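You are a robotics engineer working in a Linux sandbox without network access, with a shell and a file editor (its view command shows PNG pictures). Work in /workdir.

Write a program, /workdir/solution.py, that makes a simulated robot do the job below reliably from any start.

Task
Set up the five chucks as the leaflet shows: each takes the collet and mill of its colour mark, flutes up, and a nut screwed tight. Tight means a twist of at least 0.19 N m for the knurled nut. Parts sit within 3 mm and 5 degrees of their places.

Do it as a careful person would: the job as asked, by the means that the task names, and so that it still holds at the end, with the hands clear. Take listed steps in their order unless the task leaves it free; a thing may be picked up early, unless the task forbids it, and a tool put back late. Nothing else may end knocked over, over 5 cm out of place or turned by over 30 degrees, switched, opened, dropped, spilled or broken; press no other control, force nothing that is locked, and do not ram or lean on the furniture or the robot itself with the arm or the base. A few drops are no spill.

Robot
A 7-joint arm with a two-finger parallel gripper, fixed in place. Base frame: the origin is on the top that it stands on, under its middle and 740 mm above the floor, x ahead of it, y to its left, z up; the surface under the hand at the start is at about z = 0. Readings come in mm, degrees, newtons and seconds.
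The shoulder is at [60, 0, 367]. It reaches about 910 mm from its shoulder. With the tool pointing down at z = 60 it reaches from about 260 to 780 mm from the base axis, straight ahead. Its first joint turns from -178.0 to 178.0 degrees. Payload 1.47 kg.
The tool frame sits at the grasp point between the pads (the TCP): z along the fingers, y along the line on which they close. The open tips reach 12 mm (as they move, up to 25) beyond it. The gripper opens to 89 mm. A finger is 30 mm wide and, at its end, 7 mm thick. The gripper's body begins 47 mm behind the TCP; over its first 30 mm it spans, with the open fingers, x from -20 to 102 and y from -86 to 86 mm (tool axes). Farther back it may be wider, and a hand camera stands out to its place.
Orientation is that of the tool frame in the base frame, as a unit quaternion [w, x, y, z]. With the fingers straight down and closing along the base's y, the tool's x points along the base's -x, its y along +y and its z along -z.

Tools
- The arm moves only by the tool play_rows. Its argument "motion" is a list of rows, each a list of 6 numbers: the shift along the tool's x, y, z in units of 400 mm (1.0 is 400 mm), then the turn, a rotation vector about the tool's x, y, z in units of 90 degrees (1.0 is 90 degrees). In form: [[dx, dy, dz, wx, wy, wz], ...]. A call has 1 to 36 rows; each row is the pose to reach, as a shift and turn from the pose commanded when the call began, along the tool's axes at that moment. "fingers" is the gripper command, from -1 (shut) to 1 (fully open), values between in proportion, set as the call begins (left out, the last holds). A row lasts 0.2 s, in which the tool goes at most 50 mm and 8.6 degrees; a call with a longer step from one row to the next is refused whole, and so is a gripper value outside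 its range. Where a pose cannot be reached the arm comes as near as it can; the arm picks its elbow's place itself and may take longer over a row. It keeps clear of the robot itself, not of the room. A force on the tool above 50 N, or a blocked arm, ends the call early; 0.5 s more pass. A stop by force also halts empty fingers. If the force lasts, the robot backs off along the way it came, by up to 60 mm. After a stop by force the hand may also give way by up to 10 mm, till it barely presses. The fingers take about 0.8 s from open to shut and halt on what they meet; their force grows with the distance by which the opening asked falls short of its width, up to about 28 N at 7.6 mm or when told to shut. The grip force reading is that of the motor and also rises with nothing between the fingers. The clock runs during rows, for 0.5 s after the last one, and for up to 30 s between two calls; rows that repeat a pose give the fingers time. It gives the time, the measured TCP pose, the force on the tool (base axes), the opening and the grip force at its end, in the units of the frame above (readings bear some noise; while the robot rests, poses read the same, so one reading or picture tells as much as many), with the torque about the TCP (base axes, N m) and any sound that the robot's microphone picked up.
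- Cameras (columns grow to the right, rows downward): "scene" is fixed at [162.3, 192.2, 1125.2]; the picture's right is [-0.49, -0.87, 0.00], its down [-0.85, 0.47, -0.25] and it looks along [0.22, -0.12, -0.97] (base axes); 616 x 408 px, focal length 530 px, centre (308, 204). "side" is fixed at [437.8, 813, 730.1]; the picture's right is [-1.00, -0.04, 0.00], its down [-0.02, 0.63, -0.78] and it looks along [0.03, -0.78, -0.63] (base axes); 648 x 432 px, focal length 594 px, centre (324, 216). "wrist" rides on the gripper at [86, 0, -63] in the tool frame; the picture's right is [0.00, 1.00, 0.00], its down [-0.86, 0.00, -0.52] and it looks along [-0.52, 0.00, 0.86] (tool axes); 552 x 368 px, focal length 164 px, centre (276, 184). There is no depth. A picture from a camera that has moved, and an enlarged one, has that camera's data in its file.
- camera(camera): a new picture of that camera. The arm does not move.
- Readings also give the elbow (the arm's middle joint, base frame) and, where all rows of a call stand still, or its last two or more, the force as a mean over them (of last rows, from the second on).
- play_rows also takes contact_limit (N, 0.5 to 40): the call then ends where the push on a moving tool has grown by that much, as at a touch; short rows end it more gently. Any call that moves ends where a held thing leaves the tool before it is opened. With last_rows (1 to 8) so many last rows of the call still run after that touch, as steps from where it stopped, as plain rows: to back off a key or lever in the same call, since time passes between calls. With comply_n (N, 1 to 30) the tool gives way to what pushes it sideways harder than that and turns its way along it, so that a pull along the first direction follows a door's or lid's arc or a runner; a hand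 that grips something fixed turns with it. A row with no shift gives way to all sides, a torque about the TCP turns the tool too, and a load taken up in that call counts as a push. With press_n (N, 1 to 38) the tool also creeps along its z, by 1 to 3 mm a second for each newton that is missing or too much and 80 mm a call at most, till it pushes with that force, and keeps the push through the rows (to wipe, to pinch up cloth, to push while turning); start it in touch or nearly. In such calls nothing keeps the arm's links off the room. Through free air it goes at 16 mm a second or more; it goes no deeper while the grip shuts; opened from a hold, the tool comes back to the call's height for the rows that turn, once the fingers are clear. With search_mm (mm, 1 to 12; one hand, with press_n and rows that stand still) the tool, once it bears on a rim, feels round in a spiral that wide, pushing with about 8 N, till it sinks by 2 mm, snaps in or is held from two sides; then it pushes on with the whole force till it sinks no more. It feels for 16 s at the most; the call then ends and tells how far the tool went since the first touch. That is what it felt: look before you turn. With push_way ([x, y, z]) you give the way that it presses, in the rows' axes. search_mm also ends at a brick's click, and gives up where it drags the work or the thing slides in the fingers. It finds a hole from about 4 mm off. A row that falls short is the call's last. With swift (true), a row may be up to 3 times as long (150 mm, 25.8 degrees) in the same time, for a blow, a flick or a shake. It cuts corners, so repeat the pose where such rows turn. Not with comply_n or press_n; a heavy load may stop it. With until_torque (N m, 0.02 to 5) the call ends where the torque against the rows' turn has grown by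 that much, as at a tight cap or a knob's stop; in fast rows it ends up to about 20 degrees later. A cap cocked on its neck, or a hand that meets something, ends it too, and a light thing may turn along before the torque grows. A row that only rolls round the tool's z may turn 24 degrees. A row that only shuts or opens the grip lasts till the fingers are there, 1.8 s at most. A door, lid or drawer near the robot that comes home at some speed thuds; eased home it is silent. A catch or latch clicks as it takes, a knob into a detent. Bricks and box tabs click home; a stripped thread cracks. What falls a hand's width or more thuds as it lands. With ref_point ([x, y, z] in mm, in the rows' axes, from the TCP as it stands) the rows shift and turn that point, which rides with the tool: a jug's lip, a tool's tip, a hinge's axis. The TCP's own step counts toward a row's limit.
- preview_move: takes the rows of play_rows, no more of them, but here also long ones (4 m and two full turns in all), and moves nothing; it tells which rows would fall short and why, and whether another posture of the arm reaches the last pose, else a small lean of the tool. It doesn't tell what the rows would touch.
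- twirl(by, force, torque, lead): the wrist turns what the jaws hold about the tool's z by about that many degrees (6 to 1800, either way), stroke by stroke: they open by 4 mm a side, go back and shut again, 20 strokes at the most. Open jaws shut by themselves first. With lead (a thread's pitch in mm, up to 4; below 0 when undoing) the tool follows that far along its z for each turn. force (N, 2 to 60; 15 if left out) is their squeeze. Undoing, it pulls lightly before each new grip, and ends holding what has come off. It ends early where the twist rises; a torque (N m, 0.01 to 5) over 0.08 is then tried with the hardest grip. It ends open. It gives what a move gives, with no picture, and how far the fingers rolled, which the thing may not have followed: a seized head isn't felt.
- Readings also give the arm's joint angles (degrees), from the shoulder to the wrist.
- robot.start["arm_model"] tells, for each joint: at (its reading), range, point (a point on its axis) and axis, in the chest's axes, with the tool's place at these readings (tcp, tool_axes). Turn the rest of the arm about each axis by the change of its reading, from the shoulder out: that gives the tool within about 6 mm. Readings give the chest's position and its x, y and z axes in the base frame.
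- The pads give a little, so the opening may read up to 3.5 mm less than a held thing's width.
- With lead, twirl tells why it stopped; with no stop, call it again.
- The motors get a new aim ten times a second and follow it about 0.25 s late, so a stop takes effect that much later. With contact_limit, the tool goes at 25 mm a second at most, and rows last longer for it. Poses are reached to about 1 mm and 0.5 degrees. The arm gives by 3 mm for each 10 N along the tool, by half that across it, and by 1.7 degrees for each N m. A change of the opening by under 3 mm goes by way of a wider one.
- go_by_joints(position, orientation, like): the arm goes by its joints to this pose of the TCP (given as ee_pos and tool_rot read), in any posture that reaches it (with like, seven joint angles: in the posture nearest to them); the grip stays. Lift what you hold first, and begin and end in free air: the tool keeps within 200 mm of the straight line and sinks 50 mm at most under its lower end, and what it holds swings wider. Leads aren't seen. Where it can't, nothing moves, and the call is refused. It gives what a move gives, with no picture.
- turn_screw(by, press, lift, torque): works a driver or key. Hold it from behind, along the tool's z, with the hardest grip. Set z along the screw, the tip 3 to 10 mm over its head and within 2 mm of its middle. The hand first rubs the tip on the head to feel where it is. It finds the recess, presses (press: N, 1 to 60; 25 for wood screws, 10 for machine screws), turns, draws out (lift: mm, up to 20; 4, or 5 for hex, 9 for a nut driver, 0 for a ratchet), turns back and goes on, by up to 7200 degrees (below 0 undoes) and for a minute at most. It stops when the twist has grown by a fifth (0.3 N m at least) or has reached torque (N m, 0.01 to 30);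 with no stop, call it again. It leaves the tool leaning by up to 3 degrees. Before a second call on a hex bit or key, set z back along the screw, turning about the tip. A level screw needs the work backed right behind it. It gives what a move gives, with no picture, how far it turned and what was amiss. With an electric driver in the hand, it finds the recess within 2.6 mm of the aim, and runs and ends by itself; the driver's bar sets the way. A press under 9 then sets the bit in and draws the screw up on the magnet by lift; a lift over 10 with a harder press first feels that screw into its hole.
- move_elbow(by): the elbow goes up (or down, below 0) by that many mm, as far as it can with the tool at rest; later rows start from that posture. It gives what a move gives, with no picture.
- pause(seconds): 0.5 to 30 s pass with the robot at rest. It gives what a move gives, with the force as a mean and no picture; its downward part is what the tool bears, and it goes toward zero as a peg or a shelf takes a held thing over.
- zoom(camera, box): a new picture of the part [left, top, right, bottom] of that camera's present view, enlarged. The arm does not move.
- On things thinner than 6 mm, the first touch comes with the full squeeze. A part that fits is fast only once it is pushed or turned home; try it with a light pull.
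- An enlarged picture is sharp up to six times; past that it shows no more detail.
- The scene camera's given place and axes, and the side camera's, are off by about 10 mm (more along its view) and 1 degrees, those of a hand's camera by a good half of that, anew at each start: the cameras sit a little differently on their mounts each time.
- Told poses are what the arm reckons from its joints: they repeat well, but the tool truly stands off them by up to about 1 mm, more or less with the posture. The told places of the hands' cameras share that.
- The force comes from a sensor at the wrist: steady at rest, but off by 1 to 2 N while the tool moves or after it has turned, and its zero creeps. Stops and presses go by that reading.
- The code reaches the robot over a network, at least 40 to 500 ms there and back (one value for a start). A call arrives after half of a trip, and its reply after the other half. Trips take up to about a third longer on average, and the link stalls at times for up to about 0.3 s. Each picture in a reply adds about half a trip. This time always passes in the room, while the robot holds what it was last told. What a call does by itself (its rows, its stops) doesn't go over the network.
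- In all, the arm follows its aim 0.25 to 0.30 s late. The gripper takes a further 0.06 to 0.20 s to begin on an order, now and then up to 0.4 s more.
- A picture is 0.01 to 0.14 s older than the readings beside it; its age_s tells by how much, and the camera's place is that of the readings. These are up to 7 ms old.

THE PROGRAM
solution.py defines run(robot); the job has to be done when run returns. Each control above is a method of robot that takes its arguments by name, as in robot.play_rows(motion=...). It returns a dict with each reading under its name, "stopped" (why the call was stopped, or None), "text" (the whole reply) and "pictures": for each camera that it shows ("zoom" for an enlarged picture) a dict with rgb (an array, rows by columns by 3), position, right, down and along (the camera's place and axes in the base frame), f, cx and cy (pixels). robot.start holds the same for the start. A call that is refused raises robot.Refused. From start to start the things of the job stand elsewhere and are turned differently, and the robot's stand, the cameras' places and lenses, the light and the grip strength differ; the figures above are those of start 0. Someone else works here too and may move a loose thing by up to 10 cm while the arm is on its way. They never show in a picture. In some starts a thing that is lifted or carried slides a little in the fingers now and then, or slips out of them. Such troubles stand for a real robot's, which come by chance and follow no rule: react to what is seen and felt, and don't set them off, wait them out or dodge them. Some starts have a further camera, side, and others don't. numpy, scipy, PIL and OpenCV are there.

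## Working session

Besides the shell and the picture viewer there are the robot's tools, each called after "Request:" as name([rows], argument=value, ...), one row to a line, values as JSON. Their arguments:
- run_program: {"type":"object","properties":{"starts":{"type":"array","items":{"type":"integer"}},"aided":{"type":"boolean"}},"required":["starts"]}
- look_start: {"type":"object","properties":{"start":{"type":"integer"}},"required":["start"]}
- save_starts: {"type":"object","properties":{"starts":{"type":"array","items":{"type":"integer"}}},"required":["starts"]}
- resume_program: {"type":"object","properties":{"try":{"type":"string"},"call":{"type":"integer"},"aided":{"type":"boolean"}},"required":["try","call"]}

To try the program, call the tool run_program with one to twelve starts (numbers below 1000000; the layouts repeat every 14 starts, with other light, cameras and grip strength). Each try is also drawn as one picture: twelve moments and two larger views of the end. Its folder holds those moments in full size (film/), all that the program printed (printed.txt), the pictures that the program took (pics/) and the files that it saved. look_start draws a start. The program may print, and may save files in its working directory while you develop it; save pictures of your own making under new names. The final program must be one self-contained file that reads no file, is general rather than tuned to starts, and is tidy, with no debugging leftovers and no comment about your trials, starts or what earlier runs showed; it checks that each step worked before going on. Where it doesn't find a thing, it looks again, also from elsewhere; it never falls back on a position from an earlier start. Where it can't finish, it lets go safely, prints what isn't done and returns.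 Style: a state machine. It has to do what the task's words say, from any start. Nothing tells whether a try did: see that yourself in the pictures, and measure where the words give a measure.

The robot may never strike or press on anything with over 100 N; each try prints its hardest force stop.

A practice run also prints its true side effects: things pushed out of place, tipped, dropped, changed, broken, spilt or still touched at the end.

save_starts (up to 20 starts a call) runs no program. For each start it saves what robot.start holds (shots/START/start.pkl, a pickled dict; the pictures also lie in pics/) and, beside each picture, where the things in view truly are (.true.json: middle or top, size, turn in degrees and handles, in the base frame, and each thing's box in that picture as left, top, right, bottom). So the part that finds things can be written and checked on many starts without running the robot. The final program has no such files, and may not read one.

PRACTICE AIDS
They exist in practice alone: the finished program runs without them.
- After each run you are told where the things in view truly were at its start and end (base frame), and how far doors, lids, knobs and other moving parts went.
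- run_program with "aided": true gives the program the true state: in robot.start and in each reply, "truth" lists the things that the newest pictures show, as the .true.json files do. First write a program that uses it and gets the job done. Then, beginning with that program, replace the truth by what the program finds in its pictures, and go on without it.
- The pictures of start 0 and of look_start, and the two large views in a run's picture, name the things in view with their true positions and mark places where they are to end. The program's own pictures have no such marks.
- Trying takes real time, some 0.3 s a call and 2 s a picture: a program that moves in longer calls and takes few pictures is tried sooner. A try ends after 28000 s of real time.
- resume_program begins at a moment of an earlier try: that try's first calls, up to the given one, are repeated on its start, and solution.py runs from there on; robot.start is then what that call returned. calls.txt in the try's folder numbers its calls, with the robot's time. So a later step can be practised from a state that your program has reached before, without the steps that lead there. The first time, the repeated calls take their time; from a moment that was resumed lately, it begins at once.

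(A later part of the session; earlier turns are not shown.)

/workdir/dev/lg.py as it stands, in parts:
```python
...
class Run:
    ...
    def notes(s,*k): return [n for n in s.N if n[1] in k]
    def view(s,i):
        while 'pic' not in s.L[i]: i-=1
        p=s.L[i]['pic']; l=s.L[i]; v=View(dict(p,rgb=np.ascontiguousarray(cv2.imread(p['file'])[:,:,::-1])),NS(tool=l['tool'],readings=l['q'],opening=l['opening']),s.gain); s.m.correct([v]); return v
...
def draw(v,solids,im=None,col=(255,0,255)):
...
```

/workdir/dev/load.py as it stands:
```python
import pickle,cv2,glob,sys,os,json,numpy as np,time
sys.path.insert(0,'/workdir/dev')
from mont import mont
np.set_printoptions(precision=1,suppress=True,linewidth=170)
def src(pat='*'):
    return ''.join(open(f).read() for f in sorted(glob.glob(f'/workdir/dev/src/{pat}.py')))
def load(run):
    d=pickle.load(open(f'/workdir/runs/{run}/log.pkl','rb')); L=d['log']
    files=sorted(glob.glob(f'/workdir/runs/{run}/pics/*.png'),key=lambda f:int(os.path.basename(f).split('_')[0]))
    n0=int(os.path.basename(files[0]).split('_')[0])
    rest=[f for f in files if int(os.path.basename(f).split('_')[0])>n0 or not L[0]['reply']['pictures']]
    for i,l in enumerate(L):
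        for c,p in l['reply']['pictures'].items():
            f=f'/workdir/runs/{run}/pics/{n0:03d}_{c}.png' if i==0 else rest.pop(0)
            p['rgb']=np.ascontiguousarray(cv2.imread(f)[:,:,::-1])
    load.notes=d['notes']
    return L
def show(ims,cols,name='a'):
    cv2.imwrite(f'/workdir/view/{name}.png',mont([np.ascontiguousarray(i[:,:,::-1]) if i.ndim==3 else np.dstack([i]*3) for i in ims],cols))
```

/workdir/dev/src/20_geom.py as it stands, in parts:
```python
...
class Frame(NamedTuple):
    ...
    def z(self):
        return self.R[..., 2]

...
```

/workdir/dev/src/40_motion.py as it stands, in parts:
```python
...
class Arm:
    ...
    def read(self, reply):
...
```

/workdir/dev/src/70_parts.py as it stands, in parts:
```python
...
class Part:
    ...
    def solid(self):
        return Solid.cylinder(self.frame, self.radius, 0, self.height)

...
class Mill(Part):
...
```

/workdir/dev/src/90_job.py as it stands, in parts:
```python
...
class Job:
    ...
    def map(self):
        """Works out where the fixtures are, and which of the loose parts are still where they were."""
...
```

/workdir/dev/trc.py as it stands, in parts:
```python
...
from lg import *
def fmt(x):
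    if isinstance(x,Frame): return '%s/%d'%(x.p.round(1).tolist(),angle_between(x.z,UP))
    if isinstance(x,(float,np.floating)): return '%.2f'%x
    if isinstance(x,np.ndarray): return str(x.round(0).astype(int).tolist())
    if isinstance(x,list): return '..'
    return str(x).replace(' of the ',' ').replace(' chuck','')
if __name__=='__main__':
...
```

```bash
cd /workdir/dev; cat src/70_parts.py
```

```text
# ------------------------------------------------------------------- parts

ASKEW, LYING = 5., 50.


def facing(frames, eye):
    """The frames of round parts, turned about their axes so that x faces the eye."""
    x, y, _ = np.moveaxis(((eye - frames.p)[..., None, :] @ frames.R)[..., 0, :], -1, 0)
    return Frame(frames.p, frames.R @ rot(2, bearing(y, x)))


def arc(radius, z, half_angle, count):
    return rot(2, np.linspace(-half_angle, half_angle, count)) @ [radius, 0, z]


def round_edge(points, inside, shade):
    return Edge(points, unit(np.cross(UP, points)), np.broadcast_to(inside, points.shape), shade)


def outline(view, frame, rings, shade):
    """The outline, in a view, of a stack of rings given as radius and height."""
    points = np.concatenate([circle(radius, z, 72) for radius, z in rings])
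    pixels = np.clip(view.project(frame.points(points)), -1e4, 1e4).astype(np.float32)
    return round_edge(points[cv2.convexHull(pixels, returnPoints=False)[:, 0]], points.mean(0), shade)


def flanks(view, frame, radius, heights, shade):
    """The two sides of a cylinder whose frame faces the view."""
    reach = np.degrees(np.arccos(min(1, radius / max(frame.local(view.camera.p)[0], 1))))
    points = np.concatenate([arc(radius, z, reach, 2) for z in heights])
    return Edge(points, np.broadcast_to(UP, points.shape), points * UP, shade)


def drum(radius, bottom, top, scale):
    """The outline of a short cylinder seen from above its +x side, scaled about its middle."""
    ring = circle(radius, 0, 16)
    ring[:, 2] = -np.sign(ring[:, 0].round()) * (top - bottom) / 2
    return scale * ring + UP * (top + bottom) / 2


def tones_along(view, frames, lines, screens):
    """The tones at the points of lines on round parts that face the view, and whether they are in sight."""
    points = facing(frames, view.camera.p).points(lines.reshape(-1, 3))
    tones = tones_of(sample(view.rgb, view.project(points)))
    return tones.reshape(points.shape[:-2] + lines.shape), view.sees(points.mean(-2), screens)


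class Part:
    """A round part. Its frame is at its foot, with z up its axis."""
    kind = ""
    radius = height = 0.
    flat = 90.  # its tilt when it lies on its side
    wobble = 2.  # how far off a guess at its tilt may be
    mark = 0.   # how far above its foot lies the middle of what the camera goes by
    tips = 0.   # how far above its foot the fingertips hold it
    shifts = (0, 3.5)  # by how much higher they may hold it
    lift = 0.   # the rise that frees it from a hole or a peg
    seat = 0.   # the height of its foot when it is set into a chuck
    entry = 0.  # the height at which its foot first comes near what is on the chuck
    spare = 22.  # how far over that it is brought, since it may have slid down in the fingers

    def __init__(self, colour):
        self.colour = colour
        self.shades = [shade_of(colour)]
        self.frame = None
        self.last = None  # where its mark was when it was lost
        self.done = False
        self.failures = self.parkings = 0
        self.turned = 0.

    def __str__(self):
        return f"{self.kind} of the {self.colour} chuck"

    def rims(self, frame, margin=0.):
        """Points that enclose the part at this frame."""
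        return frame.points(np.concatenate([circle(self.radius + margin, z, 8) for z in (-margin, self.height + margin)]))

    def solid(self):
        return Solid.cylinder(self.frame, self.radius, 0, self.height)

    def spheres(self, frame):
        """Spheres that stand in for the part at this frame."""
        return np.c_[frame.points(self.shape[:, :3]), self.shape[:, 3]]

    def on_chuck(self):
        return self.frame.p[2] > 55 and self.tilt() < LYING

    def tilt(self):
        return angle_between(self.frame.z, UP) if self.frame else 0.

    def lose(self):
        if self.frame:
            self.frame, self.last = None, self.frame.point(UP * self.mark)

    def grip(self, lean=0., higher=0.):
        """The tool's frame in the part's; a positive lean raises the camera's side.

        On a part that has fallen over, the fingers' lowest corners stay just over the ground.
        """
        axes, tip, tilt = rot(1, -lean) @ rot(0, 180), tip_reach(2 * self.radius), self.tilt()
        if tilt < LYING:
            height, on_pad = self.tips + higher - lean ** 2 / 800, [-np.clip(lean / 4, -7, 7), 0, tip]
        else:
            height = self.tips + higher + 5.5
            slope, tilt = np.radians([lean - np.sign(lean) * tilt, tilt])
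            ground = self.radius * np.sin(tilt) + (self.height - height) * abs(np.cos(tilt))
            within = min(6, (ground - .7) / (np.cos(slope) + abs(np.sin(slope))))
            on_pad = [(within - 15) * np.sign(slope.round(1)), 0, tip - within]
        return Frame(UP * height - axes @ on_pad, axes)

    def rest(self, tilt, yaw=0.):
        """Its frame when it stands, or lies at this tilt, on the ground with its mark over the origin."""
        axes = rot(2, yaw) @ rot(1, tilt)
        return Frame(UP * (self.radius if tilt else self.mark) - axes[:, 2] * self.mark, axes)

    def rests(self):
        return [self.rest(0)] + [self.rest(self.flat, yaw) for yaw in range(0, 360, 15)]

    def tipped(self, frame, tilt):
        """The frame turned about the mark by a rotation vector."""
        return frame @ Frame(UP * self.mark, turn(tilt)) @ Frame(-UP * self.mark)

    def score(self, views, frames, screens=(), pattern=None, doubt=.002):
        """How much the views look as if the part were at each of the frames.

        A pattern is the points that have the part's shade, and those round them that do not.
        doubt is the weight of a view that shows nothing, which is counted in as well.
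        """
        total, seen = 0., doubt
        for view in views:
            turned, mark = facing(frames, view.camera.p), frames.point(UP * self.mark)
            toward = view.camera.p - mark
            size = self.mark_size(angle_between(toward, frames.z)) * view.focal / length(toward)
            weight = view.sees(mark, screens) * np.minimum(size / 12, 1) ** 2
            pixels = [view.project(turned.points(points)) for points in pattern or self.pattern]
            within, around = (np.array([sample(view.mask(shade), at).mean(-1) for shade in self.shades]) for at in pixels)
            total = total + weight * ((within - around) / (.7 * within + .3)).max(0)
            seen = seen + weight
        return total / seen

    def mark_size(self, slant):
        """How large what the camera goes by looks from this far off the axis."""
        return 2 * self.radius

    def spot(self, views, frames, reach, pitch, screens=(), doubt=.002):
        """The best fit among the frames, shifted level by up to reach; with its score."""
        steps = np.arange(-reach, reach + .1, pitch)
        shifts = grid(steps, steps, [0])
        tried = Frame(np.concatenate([frame.p + shifts for frame in frames]),
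                      np.repeat([frame.R for frame in frames], len(shifts), 0))
        scores = self.score(views, tried, screens, doubt=doubt)
        return tried.pick(scores.argmax()), scores.max()

    def refit(self, views, frame):
        yaw = 2 if angle_between(frame.z, UP) > ASKEW else .01
        return self.fit(views, frame, (3, 3, .01, yaw, .01))

    def locate(self, views, frame, reach):
        """Where the part rests, within reach of frame."""
        spotted, score = self.spot(views, [frame], reach, 1)
        (frame, share), (moved, moved_share) = self.refit(views, frame), self.refit(views, spotted)
        if moved_share > share + .1:
            frame, share = moved, moved_share
        note("locate", self.kind, self.colour, frame, score, share)
        if min(score, share) < .35 and share < .6:
            raise Trouble(f"the {self} is not where it was")
        return frame

    def locate_held(self, views, frame):
        """Where the part is in the fingers, in which it may have slid."""
        slides = np.arange(self.height + 7 - self.tips)
        scores = self.score(views, Frame(frame.p - np.outer(slides, UP), np.tile(frame.R, (len(slides), 1, 1))))
        slid = slides[np.argmax(scores > scores.max() - .2)]
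        fitted, share = self.fit(views, frame, (1, 1, .01, .01, .01))
        if slid or length(fitted.p - frame.p) > 2.5:
            loose, loose_share = self.fit(views, frame.moved(-UP * slid), (4, 4, 4, 5, 5), rounds=2)
            if loose_share > share + .15:
                fitted, share = loose, loose_share
        note("held", self.kind, self.colour, frame, fitted, slid, scores.max(), share, scores[0])
        return fitted if share > .35 else frame

    def seated(self, views, seat):
        """Whether the views show the part at its seat on the chuck."""
        fitted, share = self.refit(views, seat)
        note("seated", self.colour, self.score(views, fitted), share, fitted.p - seat.p)
        return share > .42 and length(fitted.p - seat.p) < 3.5

    def contrast(self, views, frames, screens):
        """How clearly the views show the two smooth sides of the part's body at each of the frames."""
        radii, heights = self.body.T
        lines = np.array([[np.c_[0 * radii, side * (radii + out), heights] for side in (-1, 1)] for out in (-1.5, .7, 2.5)])
        total, seen = 0., .1
        for view in views:
            tones, weight = tones_along(view, frames, lines, screens)
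            inside, outside, beyond = np.moveaxis(tones, -4, 0)
            step = length(inside - outside)[..., 1:]
            noise = length(np.diff(inside, axis=-2)) + length(outside - beyond)[..., 1:] / 2
            total = total + weight * ((step - noise) / (step + noise + .15)).mean((-1, -2))
            seen = seen + weight
        return total / seen

    def likeness(self, views, frames, screens):
        return self.score(views, frames, screens) + self.contrast(views, frames, screens)

    def guess(self, views, marks, tilts, screens):
        """The likeliest frame with a tilt in this range, by a random search that begins at the marks."""
        chance = np.random.default_rng(0)
        poses = np.c_[marks, chance.uniform((0, tilts[0]), (360, tilts[1]), (len(marks), 2))]
        for spread in .7 ** np.arange(8):
            axes = rot(2, poses[:, 3]) @ rot(1, np.clip(poses[:, 4], *tilts))
            frames = Frame(poses[:, :3] - self.mark * axes[..., 2], axes)
            best = np.argsort(-self.likeness(views, frames, screens))[:60]
            poses = chance.normal(np.repeat(poses[best], 15, 0), spread * np.array([2, 2, 2, 12, 12]))
            poses[::5, 3:] = 180 + poses[::5, 3:] * [1, -1]
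        return frames.pick(best[0])

    def examine(self, views, near, solids, screens):
        """How the part rests near a point, going by close views, and how sure that is."""
        places = near + grid(*[np.arange(-54, 55, 3)] * 3)
        odds = (votes(views, self.shades[:1], places, screens)[0] + .1) ** 4 * np.exp(-(length(places - near) / 30) ** 2)
        odds = odds * (distance_to(solids, places) > 2) + 1e-12
        chance = np.random.default_rng(0)
        marks = chance.normal(chance.choice(places, 8000, p=odds / odds.sum()), self.radius / 3)
        upright, flat, inverted, askew = (self.guess(views, marks, tilts, screens) for tilts in
                                          ((0, 0), (self.flat, self.flat), (180, 180), (ASKEW, 180)))
        fixed, free = (.01, .01), (self.wobble, self.wobble)
        tipped = [self.tipped(upright, tilt) for tilt in circle(2 * self.wobble, 0, 4) if self.wobble > ASKEW]
        fits = []
        for frame, turns, doubt in [(upright, fixed, 0), (flat, (1, .01), 0), (inverted, fixed, .1),
                                    *((frame, free, .2) for frame in [askew] + tipped)]:
            frame, share = self.fit(views, frame, (3, 3, 3, *turns), screens, reach=3, rounds=2)
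            doubt += .4 * (gap(frame, self.shape, solids[:2 if abs(frame.z[2]) > .6 else 12]) < -6)
            fits.append((frame, share + self.likeness(views, frame, screens) / 3 - doubt))
            note("guess", frame, self.score(views, frame, screens), share, self.contrast(views, frame, screens))
        note("examine", self.kind, self.colour, *max(fits, key=itemgetter(1)), 0, near, len(views))
        return max(fits, key=itemgetter(1))

    def fit(self, views, frame, spread, screens=(), reach=4, rounds=1):
        """The frame fitted to the part's edges, and the share of them that fit.

        spread is how far it may be off along the base's axes and in its two tilts.
        """
        mark = frame.point(UP * self.mark)
        views = [view for view in views if self.mark_size(angle_between(view.camera.p - mark, frame.z)) > 3] or views

        def placed(values):
            return self.tipped(frame, [*values[3:], 0]).moved(values[:3])

        def sightings(values):
            frames = [facing(placed(values), view.camera.p) for view in views]
            return [(view, view.camera, f, partial(self.edges, view, f)) for view, f in zip(views, frames)]

        values, share = align(np.zeros(5), np.array(spread), sightings, np.linspace(reach, 1, 4), screens)
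        return self.fit(views, placed(values), spread, screens, reach, rounds - 1) if rounds > 1 else (placed(values), share)


class Collet(Part):
    kind = "collet"
    radius, height, flat, wobble = 16., 40., 81.5, 15.
    mark, tips, lift, seat, entry = 34., 27., 20., 62., 92.
    shape = beads(UP * 10, UP * 29, 12, 15)
    pattern = drum(16, 30, 37, .8), drum(16, 30, 37, 1.25)
    body = np.linspace((10.8, 2), (14.5, 27), 10)

    def edges(self, view, frame):
        shade, slant = self.shades[0], angle_between(view.camera.p - frame.point(UP * self.height), frame.z)
        if slant < 55:
            bore = arc(Mill.SIZES[self.colour][0] / 2 + .5, 39.5, 60, 15)
            return [outline(view, frame, ((16, 30), (16, 35), (12, 40)), shade), round_edge(bore, bore * [2, 2, 1], shade)]
        ends = np.r_[arc(16, 30, 70, 15), arc(12 * np.sign(slant - 90), 40, 65, 11)]
        return [round_edge(ends, ends * [1, 1, 0] + UP * self.mark, shade), flanks(view, frame, 16, (31.5, 32.5, 33.5), shade)]


class Mill(Part):
    kind = "mill"
    mark, tips, lift, seat, entry, spare = 46.5, 54., 32., 62., 102., 42.
    SIZES = {"red": (12, 83), "yellow": (8, 72), "green": (16, 92), "blue": (10, 76), "white": (14, 86)}

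    def __init__(self, colour):
        super().__init__(colour)
        diameter, self.height = self.SIZES[colour]
        self.radius = diameter / 2
        self.shape = np.c_[grid([0], [0], np.linspace(4, self.height - 4, 9)), np.full(9, self.radius)]
        self.shifts = (0, 3.5, self.height - 64, -16, -34, -50)
        self.body = np.linspace((self.radius, 2), (self.radius, 38), 13)

    @cached_property
    def pattern(self):
        r = self.radius
        beyond = np.r_[grid([r], [0], (28, 35, 58, 65)), grid([0], (-r - 4, r + 4), (44, 49))]
        return np.r_[arc(r, 44, 45, 3), arc(r, 49, 45, 3)], beyond

    def seated(self, views, seat):
        """The band merges with the collet, but seen steeply the flutes stand out against it."""
        views = [view for view in views if angle_between(view.camera.p - seat.point(UP * self.mark), UP) < 34]
        pattern = [np.concatenate([arc(self.radius, z, 40, 5) for z in zs]) for zs in ((44, 47, 50), (56, 58, 60))]
        score = self.score(views, seat, pattern=pattern)
        note("seated", self.colour, score)
        return score > .3

    def likeness(self, views, frames, screens):
        """Over the band a mill is fluted, and under it smooth."""
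        lines = np.array([[arc(self.radius, self.mark + side * z, 35, 3) for z in range(8, 25, 2)] for side in (1, -1)])
        total, seen = 0., .1
        for view in views:
            tones, weight = tones_along(view, frames, lines, screens)
            flutes, shank = np.moveaxis(np.median(length(np.diff(tones, axis=-3)), (-1, -2)), -1, 0)
            total = total + weight * (flutes - shank) / (flutes + shank + .05)
            seen = seen + weight
        return super().likeness(views, frames, screens) + total / seen - .6

    def mark_size(self, slant):
        return np.minimum(2 * self.radius, 11 * np.sin(np.radians(slant)))

    def edges(self, view, frame):
        r, shade = self.radius + .3, self.shades[0]
        return [round_edge(np.r_[arc(r, 41, 50, 9), arc(r, 52, 50, 9)], [r, 0, self.mark], shade),
                flanks(view, frame, r, np.linspace(43, 50, 7), shade)]


class Nut(Part):
    kind = "nut"
    radius, height = 27., 22.
    mark, tips, lift, seat, entry = 11., 11., 12., 85., 154.
    shape = np.c_[circle(16, 11, 10), np.full(10, 11)]
    pattern = drum(27, 0, 20, .87), drum(27, 0, 20, 1.17)
    body = np.linspace((27, 2), (27, 17), 4)

    def __init__(self, colour):
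        super().__init__(colour)
        self.shades = [DARK, DARK + " pale"]  # its top may mirror a lamp

    def rests(self):
        return [self.rest(0)]

    def locate_held(self, views, frame):
        """A nut does not stand out against the fingers and the block; it is set by feel."""
        return frame

    def refit(self, views, frame):
        """A nut may rest askew, with one side on a peg or an edge."""
        level = super().refit(views, frame)
        tilted = self.fit(views, level[0], (3, 3, 3, 5, 5))
        return tilted if angle_between(tilted[0].z, UP) > ASKEW and tilted[1] > level[1] else level

    def edges(self, view, frame):
        bore, face = (13.2, 22) if frame.local(view.camera.p)[2] > self.mark else (22.3, 0)
        return [outline(view, frame, ((27, 0), (27, 19), (24, 22)), "darker"),
                round_edge(circle(bore, face, 32), UP * face, "any")]


def changes(views, former_views, bench, known):
    """Points at which the bench looks other than it did, apart from the known places; the clearest first."""
    sheets = np.stack([spots(bench.top, 4, z) for z in (10, 35, 60, 85, 110)])
    shown, seen = np.zeros(sheets.shape[:-1]), .7
    for view, former in product(views, former_views):
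        if length(view.camera.p - former.camera.p) + length(view.centre - former.centre) < 6:
            change = view.change(former)
            for points in known:
                view.blot(change, points)
            in_sight = view.sees(sheets, bench.screens)
            shown, seen = shown + in_sight * sample(change, view.project(sheets)), seen + in_sight
    strength = np.stack([cv2.GaussianBlur(sheet, (0, 0), 2.5) for sheet in shown / seen])
    strength[distance_to(block_solids(bench.block), sheets) < 0] = 0
    found = []
    while strength.max() > .04 and len(found) < 4:
        found.append(sheets.reshape(-1, 3)[strength.argmax()])
        note("change", found[-1], strength.max())
        strength[length((sheets - found[-1])[..., :2]) < 50] = 0
    return found


def peaks(image, sheet, size, count):
    """The points of a sheet at which an image has its strongest patches of about this size."""
    response = cv2.GaussianBlur(image, (0, 0), size) - cv2.GaussianBlur(image, (0, 0), 2 * size)
    top = (response >= cv2.dilate(response, np.ones((9, 9)))) & (response > .02)
    return sheet[top][np.argsort(-response[top])[:count]]


class Finder:
    """Looks for loose parts in the views of a survey."""

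    def __init__(self, views, bench):
        self.views, self.bench = views, bench
        self.screens = bench.covers()
        self.seeds, self.found = {}, {}

    def leads(self, part):
        """Scores and frames at which the part may be, the likeliest first."""
        looks = part.kind, part.shades[0]
        if looks not in self.found:
            self.found[looks] = self.candidates(part)
        return self.found[looks]

    def places(self, part):
        """Where the views agree that there is something of the part's shade."""
        shade = part.shades[0]
        if shade not in self.seeds:
            self.seeds[shade] = []
            for z in (12, 35, 51):
                sheet = spots(self.bench.top, 3, z)
                image = votes(self.views, [shade], sheet, self.screens)[0]
                self.seeds[shade] += list(peaks(image, sheet, 6 if part.kind == "nut" else 2.5, 20))
        return self.seeds[shade] + [hole + UP * part.mark for hole in self.bench.holes()]

    def candidates(self, part):
        found, fixtures = [], block_solids(self.bench.block) + self.bench.leaflet[:1] + STAND
        for seed in self.places(part):
            level = self.bench.level(seed)
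            views = [view for view in self.views if view.sees(seed, self.screens) > 0]
            frames = [rest.moved([*seed[:2], level]) for rest in part.rests()]
            if part.kind != "nut" and any(length(hole - seed * [1, 1, 0]) < 10 for hole in self.bench.holes()):
                frames[0] = Frame.flat(*seed[:2], z=5)
            frames = [frame for frame in frames if abs(frame.point(UP * part.mark)[2] - seed[2]) < 13]
            if frames and views:
                frame, _ = part.spot(views, frames, 6, 3, self.screens, doubt=.25)
                frame, score = part.spot(views, [frame], 4, 1, self.screens, doubt=.25)
                score -= .2 * (angle_between(frame.z, UP) > LYING) + .15 * (level > 30)
                if score > .1 and gap(frame, part.shape, fixtures) > -4:
                    found.append((score, frame))
        distinct = []
        for score, frame in sorted(found, key=lambda entry: -entry[0]):
            if all(length(frame.point(UP * part.mark) - other.point(UP * part.mark)) > 35 for _, other in distinct):
                distinct.append((score, frame))
        return distinct
```

```bash
cd /workdir/dev; for s in 154 162 166; do echo == $s; python lg.py 020_$s; done; cat hook.py hook2.py y1.py
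```

```text
== 154
[67, 'trouble', 'CARRY', 'the collet of the yellow chuck has left the fingers (on purpose)']
[158, 'trouble', 'CARRY', 'the collet of the red chuck has left the fingers (on purpose)']
[186, 'trouble', 'APPROACH', 'the collet of the red chuck is not where it was']
[208, 'trouble', 'CARRY', 'the collet of the white chuck has left the fingers (on purpose)']
[319, 'trouble', 'CARRY', 'the mill of the red chuck has left the fingers (on purpose)']
[363, 'trouble', 'CARRY', 'the mill of the blue chuck has left the fingers (on purpose)']
[411, 'trouble', 'CARRY', 'the mill of the green chuck has left the fingers (on purpose)']
[458, 'trouble', 'CARRY', 'the mill of the white chuck has left the fingers (on purpose)']
[509, 'trouble', 'SHOVE', 'the hand cannot get round the mill of the white chuck']
[538, 'trouble', 'SHOVE', 'the hand cannot get round the mill of the white chuck']
[548, 'trouble', 'SHOVE', 'the hand cannot get round the mill of the white chuck']
[558, 'trouble', 'SHOVE', 'the hand cannot get round the mill of the white chuck']
[568, 'trouble', 'SHOVE', 'the hand cannot get round the mill of the white chuck']
[580, 'trouble', 'SHOVE', 'the hand cannot get round the mill of the white chuck']
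[592, 'trouble', 'SHOVE', 'the hand cannot get round the mill of the white chuck']
[603, 'trouble', 'SHOVE', 'the hand cannot get round the mill of the white chuck']
[627, 'trouble', 'CARRY', 'the nut of the red chuck has left the fingers (on purpose)']
[701, 'trouble', 'CARRY', 'the nut of the blue chuck has left the fingers (on purpose)']
[735, 'trouble', 'CARRY', 'a move by the joints ended early (the held thing left the tool; the commanded pose is now the measured one)']
[934, 'trouble', 'PARK', 'the nut of the green chuck has left the fingers (on purpose)']
[1140, 'trouble', 'APPROACH', 'the nut of the blue chuck rests otherwise than was thought']
[1214, 'trouble', 'PARK', 'the nut of the blue chuck had to be set down again']
[1220, 'trouble', 'APPROACH', 'the nut of the blue chuck is not where it was']
[1243, 'trouble', 'PARK', 'the nut of the blue chuck had to be set down again']
== 162
[134, 'trouble', 'CARRY', 'the collet of the yellow chuck has left the fingers (on purpose)']
[202, 'trouble', 'CARRY', 'the mill of the yellow chuck has left the fingers (on purpose)']
[306, 'trouble', 'CARRY', 'the mill of the green chuck has left the fingers (on purpose)']
[387, 'trouble', 'CARRY', 'a move by the joints ended early (the held thing left the tool; the commanded pose is now the measured one)']
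[399, 'trouble', 'APPROACH', 'the mill of the blue chuck is not where it was']
[432, 'trouble', 'APPROACH', 'the mill of the blue chuck is not where it was']
[445, 'trouble', 'APPROACH', 'the mill of the blue chuck is not where it was']
[460, 'trouble', 'APPROACH', 'the mill of the blue chuck is not where it was']
[474, 'trouble', 'APPROACH', 'the mill of the blue chuck is not where it was']
[488, 'trouble', 'APPROACH', 'the mill of the blue chuck is not where it was']
[502, 'trouble', 'APPROACH', 'the mill of the blue chuck is not where it was']
[517, 'trouble', 'APPROACH', 'the mill of the blue chuck is not where it was']
[543, 'trouble', 'CARRY', 'the nut of the yellow chuck has left the fingers (on purpose)']
[603, 'trouble', 'APPROACH', 'the nut of the green chuck rests otherwise than was thought']
[618, 'trouble', 'PARK', 'the nut of the green chuck has left the fingers (on purpose)']
[629, 'trouble', 'APPROACH', 'the nut of the white chuck rests otherwise than was thought']
[646, 'trouble', 'PARK', 'the nut of the white chuck has left the fingers (on purpose)']
[657, 'trouble', 'APPROACH', 'the nut of the red chuck rests otherwise than was thought']
[670, 'trouble', 'PARK', 'a move by the joints ended early (the held thing left the tool; the commanded pose is now the measured one)']
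== 166
[181, 'trouble', 'CARRY', 'the mill of the red chuck has left the fingers (on purpose)']
[254, 'trouble', 'GRASP', 'the hand met something on its way to the mill of the red chuck']
[416, 'trouble', 'CARRY', 'the mill of the green chuck has left the fingers (on purpose)']
[551, 'trouble', 'SHOVE', 'the hand cannot get round the mill of the green chuck']
[574, 'trouble', 'CARRY', 'the mill of the white chuck has left the fingers (on purpose)']
[643, 'trouble', 'INSERT', 'the mill of the green chuck does not go home']
[655, 'trouble', 'APPROACH', 'the mill of the green chuck is not where it was']


# ---- development only: lets parts fall to practise the recovery
DROP = dict(collet=.25, mill=.45, nut=.4)
_Job = Job
class Job(_Job):
    def __init__(self, robot):
        super().__init__(robot)
        self.rng = np.random.default_rng(int(np.asarray(robot.start['pictures']['wrist']['rgb']).sum()))
        self.doomed = {part for part in self.parts if self.rng.random() < DROP[part.kind]}
    def bring(self, plan):
        if self.part in self.doomed and plan.path is not None:
            self.doomed.remove(self.part)
            arm = self.arm
            space = Space(self.things(), self.bench.walls() + self.bench.headroom(), hand_spheres(arm.opening, self.part.spheres(self.held)), self.bench.toll)
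            stops = Router(space, arm.q, plan.posture).find()
            qs = np.concatenate([np.linspace(a, b, 30) for a, b in zip(stops, stops[1:])])
            k = int(np.clip(self.rng.uniform(-.3, 1.3), 0, 1) * (len(qs) - 1))
            if k: self.go(qs[k])
            way = unit(tool_at(qs[min(k + 1, len(qs) - 1)]).p - tool_at(qs[k]).p)
            if k == len(qs) - 1: arm.move(plan.path[1].moved(self.rng.normal(0, 5, 3)))
            note('drop', str(self.part), arm.tool.p, k / len(qs))
            arm.line(arm.aim.moved(way * 50), step=17, opening=2 * self.part.radius + 20)
            arm.rest(); arm.rest()
            arm.grip(0)
            raise Trouble(f"the {self.part} has left the fingers (on purpose)")
        super().bring(plan)


# ---- development only: a resumed try begins with the collets set
_Job = Job
class Job(_Job):
    def map(self):
        state = super().map()
        for part in self.parts[:5]:
            part.frame, part.done = self.seat(part), True
        return state
    def choose(self):
        if self.parts[5].done: return State.RETIRE
        state = super().choose()
        if state is State.APPROACH and self.parts[5].frame and self.parts[5].failures < 9: self.part = self.parts[5]
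        return state if self.parts[5].failures < 9 else State.RETIRE
from lg import *
def bench_of(R):
    S=R.notes('state'); i1=[n[0] for n in S if n[2]=='MAP'][0]
    return Bench([R.view(k) for k in range(i1) if R.L[k]['name']=='camera'],[R.view(k) for k in range(i1) if R.L[k]['name']=='zoom'])
if __name__=='__main__':
  for s in sys.argv[1:]:
    R=Run(s); B=bench_of(R); pickle.dump(None,open('/tmp/z','wb'))
    c=B.chuck('white'); p=Nut('white'); g=p.grip(); sol=B.solids()+STAND+B.walls()
    rel=round_about(c.moved(UP*85),g,7.5)
    print(s,c.p.round(),reach_of(c.p).round())
    for z in (0,40,91):
        t=rel.moved(UP*z)
        rolls=np.arange(-148,148,3.)
        qs=postures(Frame(t.p[:,None],t.R[:,None]),rolls).reshape(48,-1,7)
        out=[]
        for k in range(0,48,2):
            q=qs[k][usable(qs[k])]; q=q[link_frames(q)[3].p[:,2]>290]
            out.append(int(self_gap(link_frames(q)).max()) if len(q) else None)
        print(z,out)
    print('x heading',[int(bearing(*rel.R[k,1::-1,0])) for k in range(0,48,2)])
    print([ (n[0],n[2][0] if n[2] else None) for n in R.notes('place')][-7:])
def cached_bench(R):
    s=R.name.replace('start','')
    try: return pickle.load(open(f'/tmp/B_{s}.pkl','rb'))
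    except Exception:
        B=bench_of(R); B.add_rack_step([x[2].p for x in R.notes('found')[0][2] if x[0]=='mill' and x[2]])
        for c in (Bench,Frame,Solid): c.__module__='lg'
        pickle.dump(B,open(f'/tmp/B_{s}.pkl','wb')); return B
```

```bash
cd /workdir/dev; cat > /tmp/a.py <<'E'
from lg import *
R=Run('020_162')
for n in R.notes('locate','examine','option'):
    if 387<=n[0]<=475:
        print([ (x.p.round(1),x.z.round(2)) if isinstance(x,Frame) else (np.round(x,2) if not isinstance(x,str) else x) for x in n])
ims=[]
for n in R.notes('locate'):
    if n[0] in (399,432,445):
        v=R.view(n[0]-1); p=Mill('blue'); p.frame=n[4]
        ims.append(draw(v,[p.solid()]))
for n in R.notes('examine'):
    if 432<n[0]<445:
        for k in range(432,n[0]):
            if 'pic' in R.L[k] and R.L[k]['name']=='zoom':
                p=Mill('blue'); p.frame=n[4]
                ims.append(draw(R.view(k),[p.solid()]))
show(ims,3)
E
PYTHONPATH=. python /tmp/a.py
```

```text
Traceback (most recent call last):
  File "/tmp/a.py", line 1, in <module>
    from lg import *
  File "/workdir/dev/lg.py", line 1, in <module>
    from load import *
  File "/workdir/dev/load.py", line 1, in <module>
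    import pickle,cv2,glob,sys,os,json,numpy as np,time
ModuleNotFoundError: No module named 'cv2'
```

View /workdir/view/a.png

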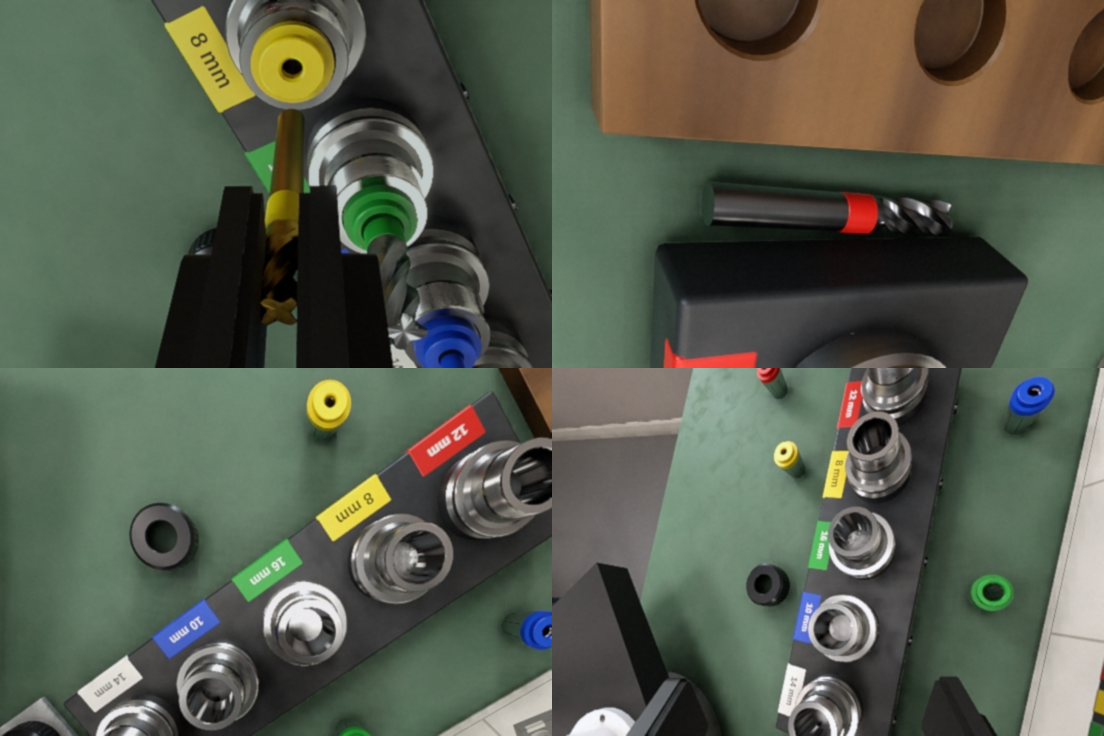

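```bash
cd /workdir/dev; echo $PYTHONPATH; cat > py <<'E'
#!/bin/bash
cd /workdir/dev; PYTHONPATH=/workdir/dev:$PYTHONPATH python "$@"
E
chmod +x py; ./py /tmp/a.py
```

```text
[np.int64(395), 'examine', 'mill', 'blue', (array([ 358.8, -108.9,    6.1]), array([ 0.4, -0.9,  0. ])), np.float64(1.29), np.int64(0), array([ 355.9, -213.9,   30. ]), np.int64(3)]Traceback (most recent call last):
  File "/tmp/a.py", line 5, in <module>
    print([ (x.p.round(1),x.z.round(2)) if isinstance(x,Frame) else (np.round(x,2) if not isinstance(x,str) else x) for x in n])
                                                                     ~~~~~~~~^^^^^
    return _wrapfunc(a, 'round', decimals=decimals, out=out)
    return _wrapit(obj, method, *args, **kwds)
    result = getattr(arr, method)(*args, **kwds)
numpy._core._exceptions._UFuncOutputCastingError: Cannot cast ufunc 'multiply' output from dtype('float64') to dtype('bool') with casting rule 'same_kind'
```

View /workdir/view/a.png

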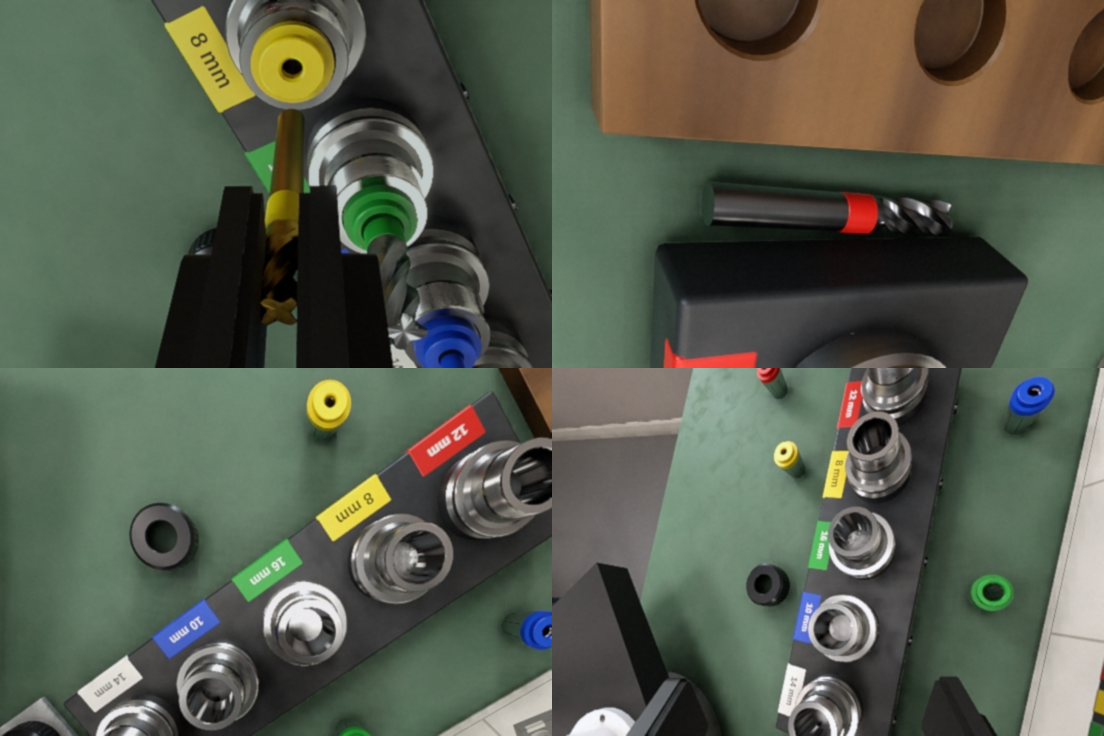

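```bash
cd /workdir/dev; python - <<'E'
s=open('lg.py').read()
s=s.replace("if __name__=='__main__':",'''def fmt(x):
    if isinstance(x,Frame): return f'<{x.p.round(1).tolist()} z{x.z.round(2).tolist()}>'
    if isinstance(x,(list,tuple)): return '['+' '.join(map(fmt,x))+']'
    if isinstance(x,(float,np.ndarray,np.floating)): return str(np.round(x,2).tolist())
    return str(x)
if __name__=='__main__':''')
open('lg.py','w').write(s)
s=open('/tmp/a.py').read()
import re
s=re.sub(r"print\(\[ \(x.p.*","print(fmt(n))",s)
open('/tmp/a.py','w').write(s)
E
./py /tmp/a.py
```

```text
[395 examine mill blue <[358.8, -108.9, 6.1] z[0.42, -0.91, 0.0]> 1.29 0 [355.92, -213.86, 30.0] 3]
[395 option -120.0 0 0 True 25.09]
[395 option 120.0 0 0 True 24.49]
[395 option 128.0 0 0 True 24.1]
[399 locate mill blue <[358.8, -108.9, 6.1] z[0.42, -0.91, 0.0]> 0.03 0.0]
[408 examine mill blue <[358.7, -108.1, 5.8] z[0.42, -0.91, 0.0]> 1.26 0 [378.2, -151.14, 6.07] 3]
[408 option 0 0 0 False 11.23]
[408 option -30 0 0 False 6.51]
[412 locate mill red <[191.5, 15.6, 5.0] z[0.0, 0.0, 1.0]> 1.0 0.91]
[428 option -120.0 0 0 True 25.27]
[428 option 120.0 0 0 True 24.63]
[428 option 128.0 0 0 True 24.23]
[432 locate mill blue <[358.7, -108.1, 5.8] z[0.42, -0.91, 0.0]> 0.0 0.0]
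[441 examine mill blue <[359.1, -108.3, 5.3] z[0.41, -0.91, 0.0]> 1.3 0 [378.13, -150.37, 5.83] 3]
[441 option -120.0 0 0 True 25.53]
[441 option 120.0 0 0 True 24.84]
[441 option 128.0 0 0 True 24.42]
[445 locate mill blue <[359.1, -108.3, 5.3] z[0.41, -0.91, 0.0]> 0.0 0.0]
[455 examine mill blue <[358.9, -108.2, 5.6] z[0.41, -0.91, 0.0]> 1.31 0 [378.06, -150.71, 5.34] 3]
[455 option -120.0 0 0 True 25.32]
[455 option 120.0 0 0 True 24.67]
[455 option 128.0 0 0 True 24.27]
[460 locate mill blue <[358.9, -108.2, 5.6] z[0.41, -0.91, 0.0]> 0.0 0.0]
[470 examine mill blue <[358.9, -108.3, 5.2] z[0.41, -0.91, 0.0]> 1.35 0 [378.08, -150.53, 5.61] 3]
[470 option -120.0 0 0 True 25.94]
[470 option 120.0 0 0 True 25.19]
[470 option 128.0 0 0 True 24.7]
[474 locate mill blue <[358.9, -108.3, 5.2] z[0.41, -0.91, 0.0]> 0.0 0.0]
```

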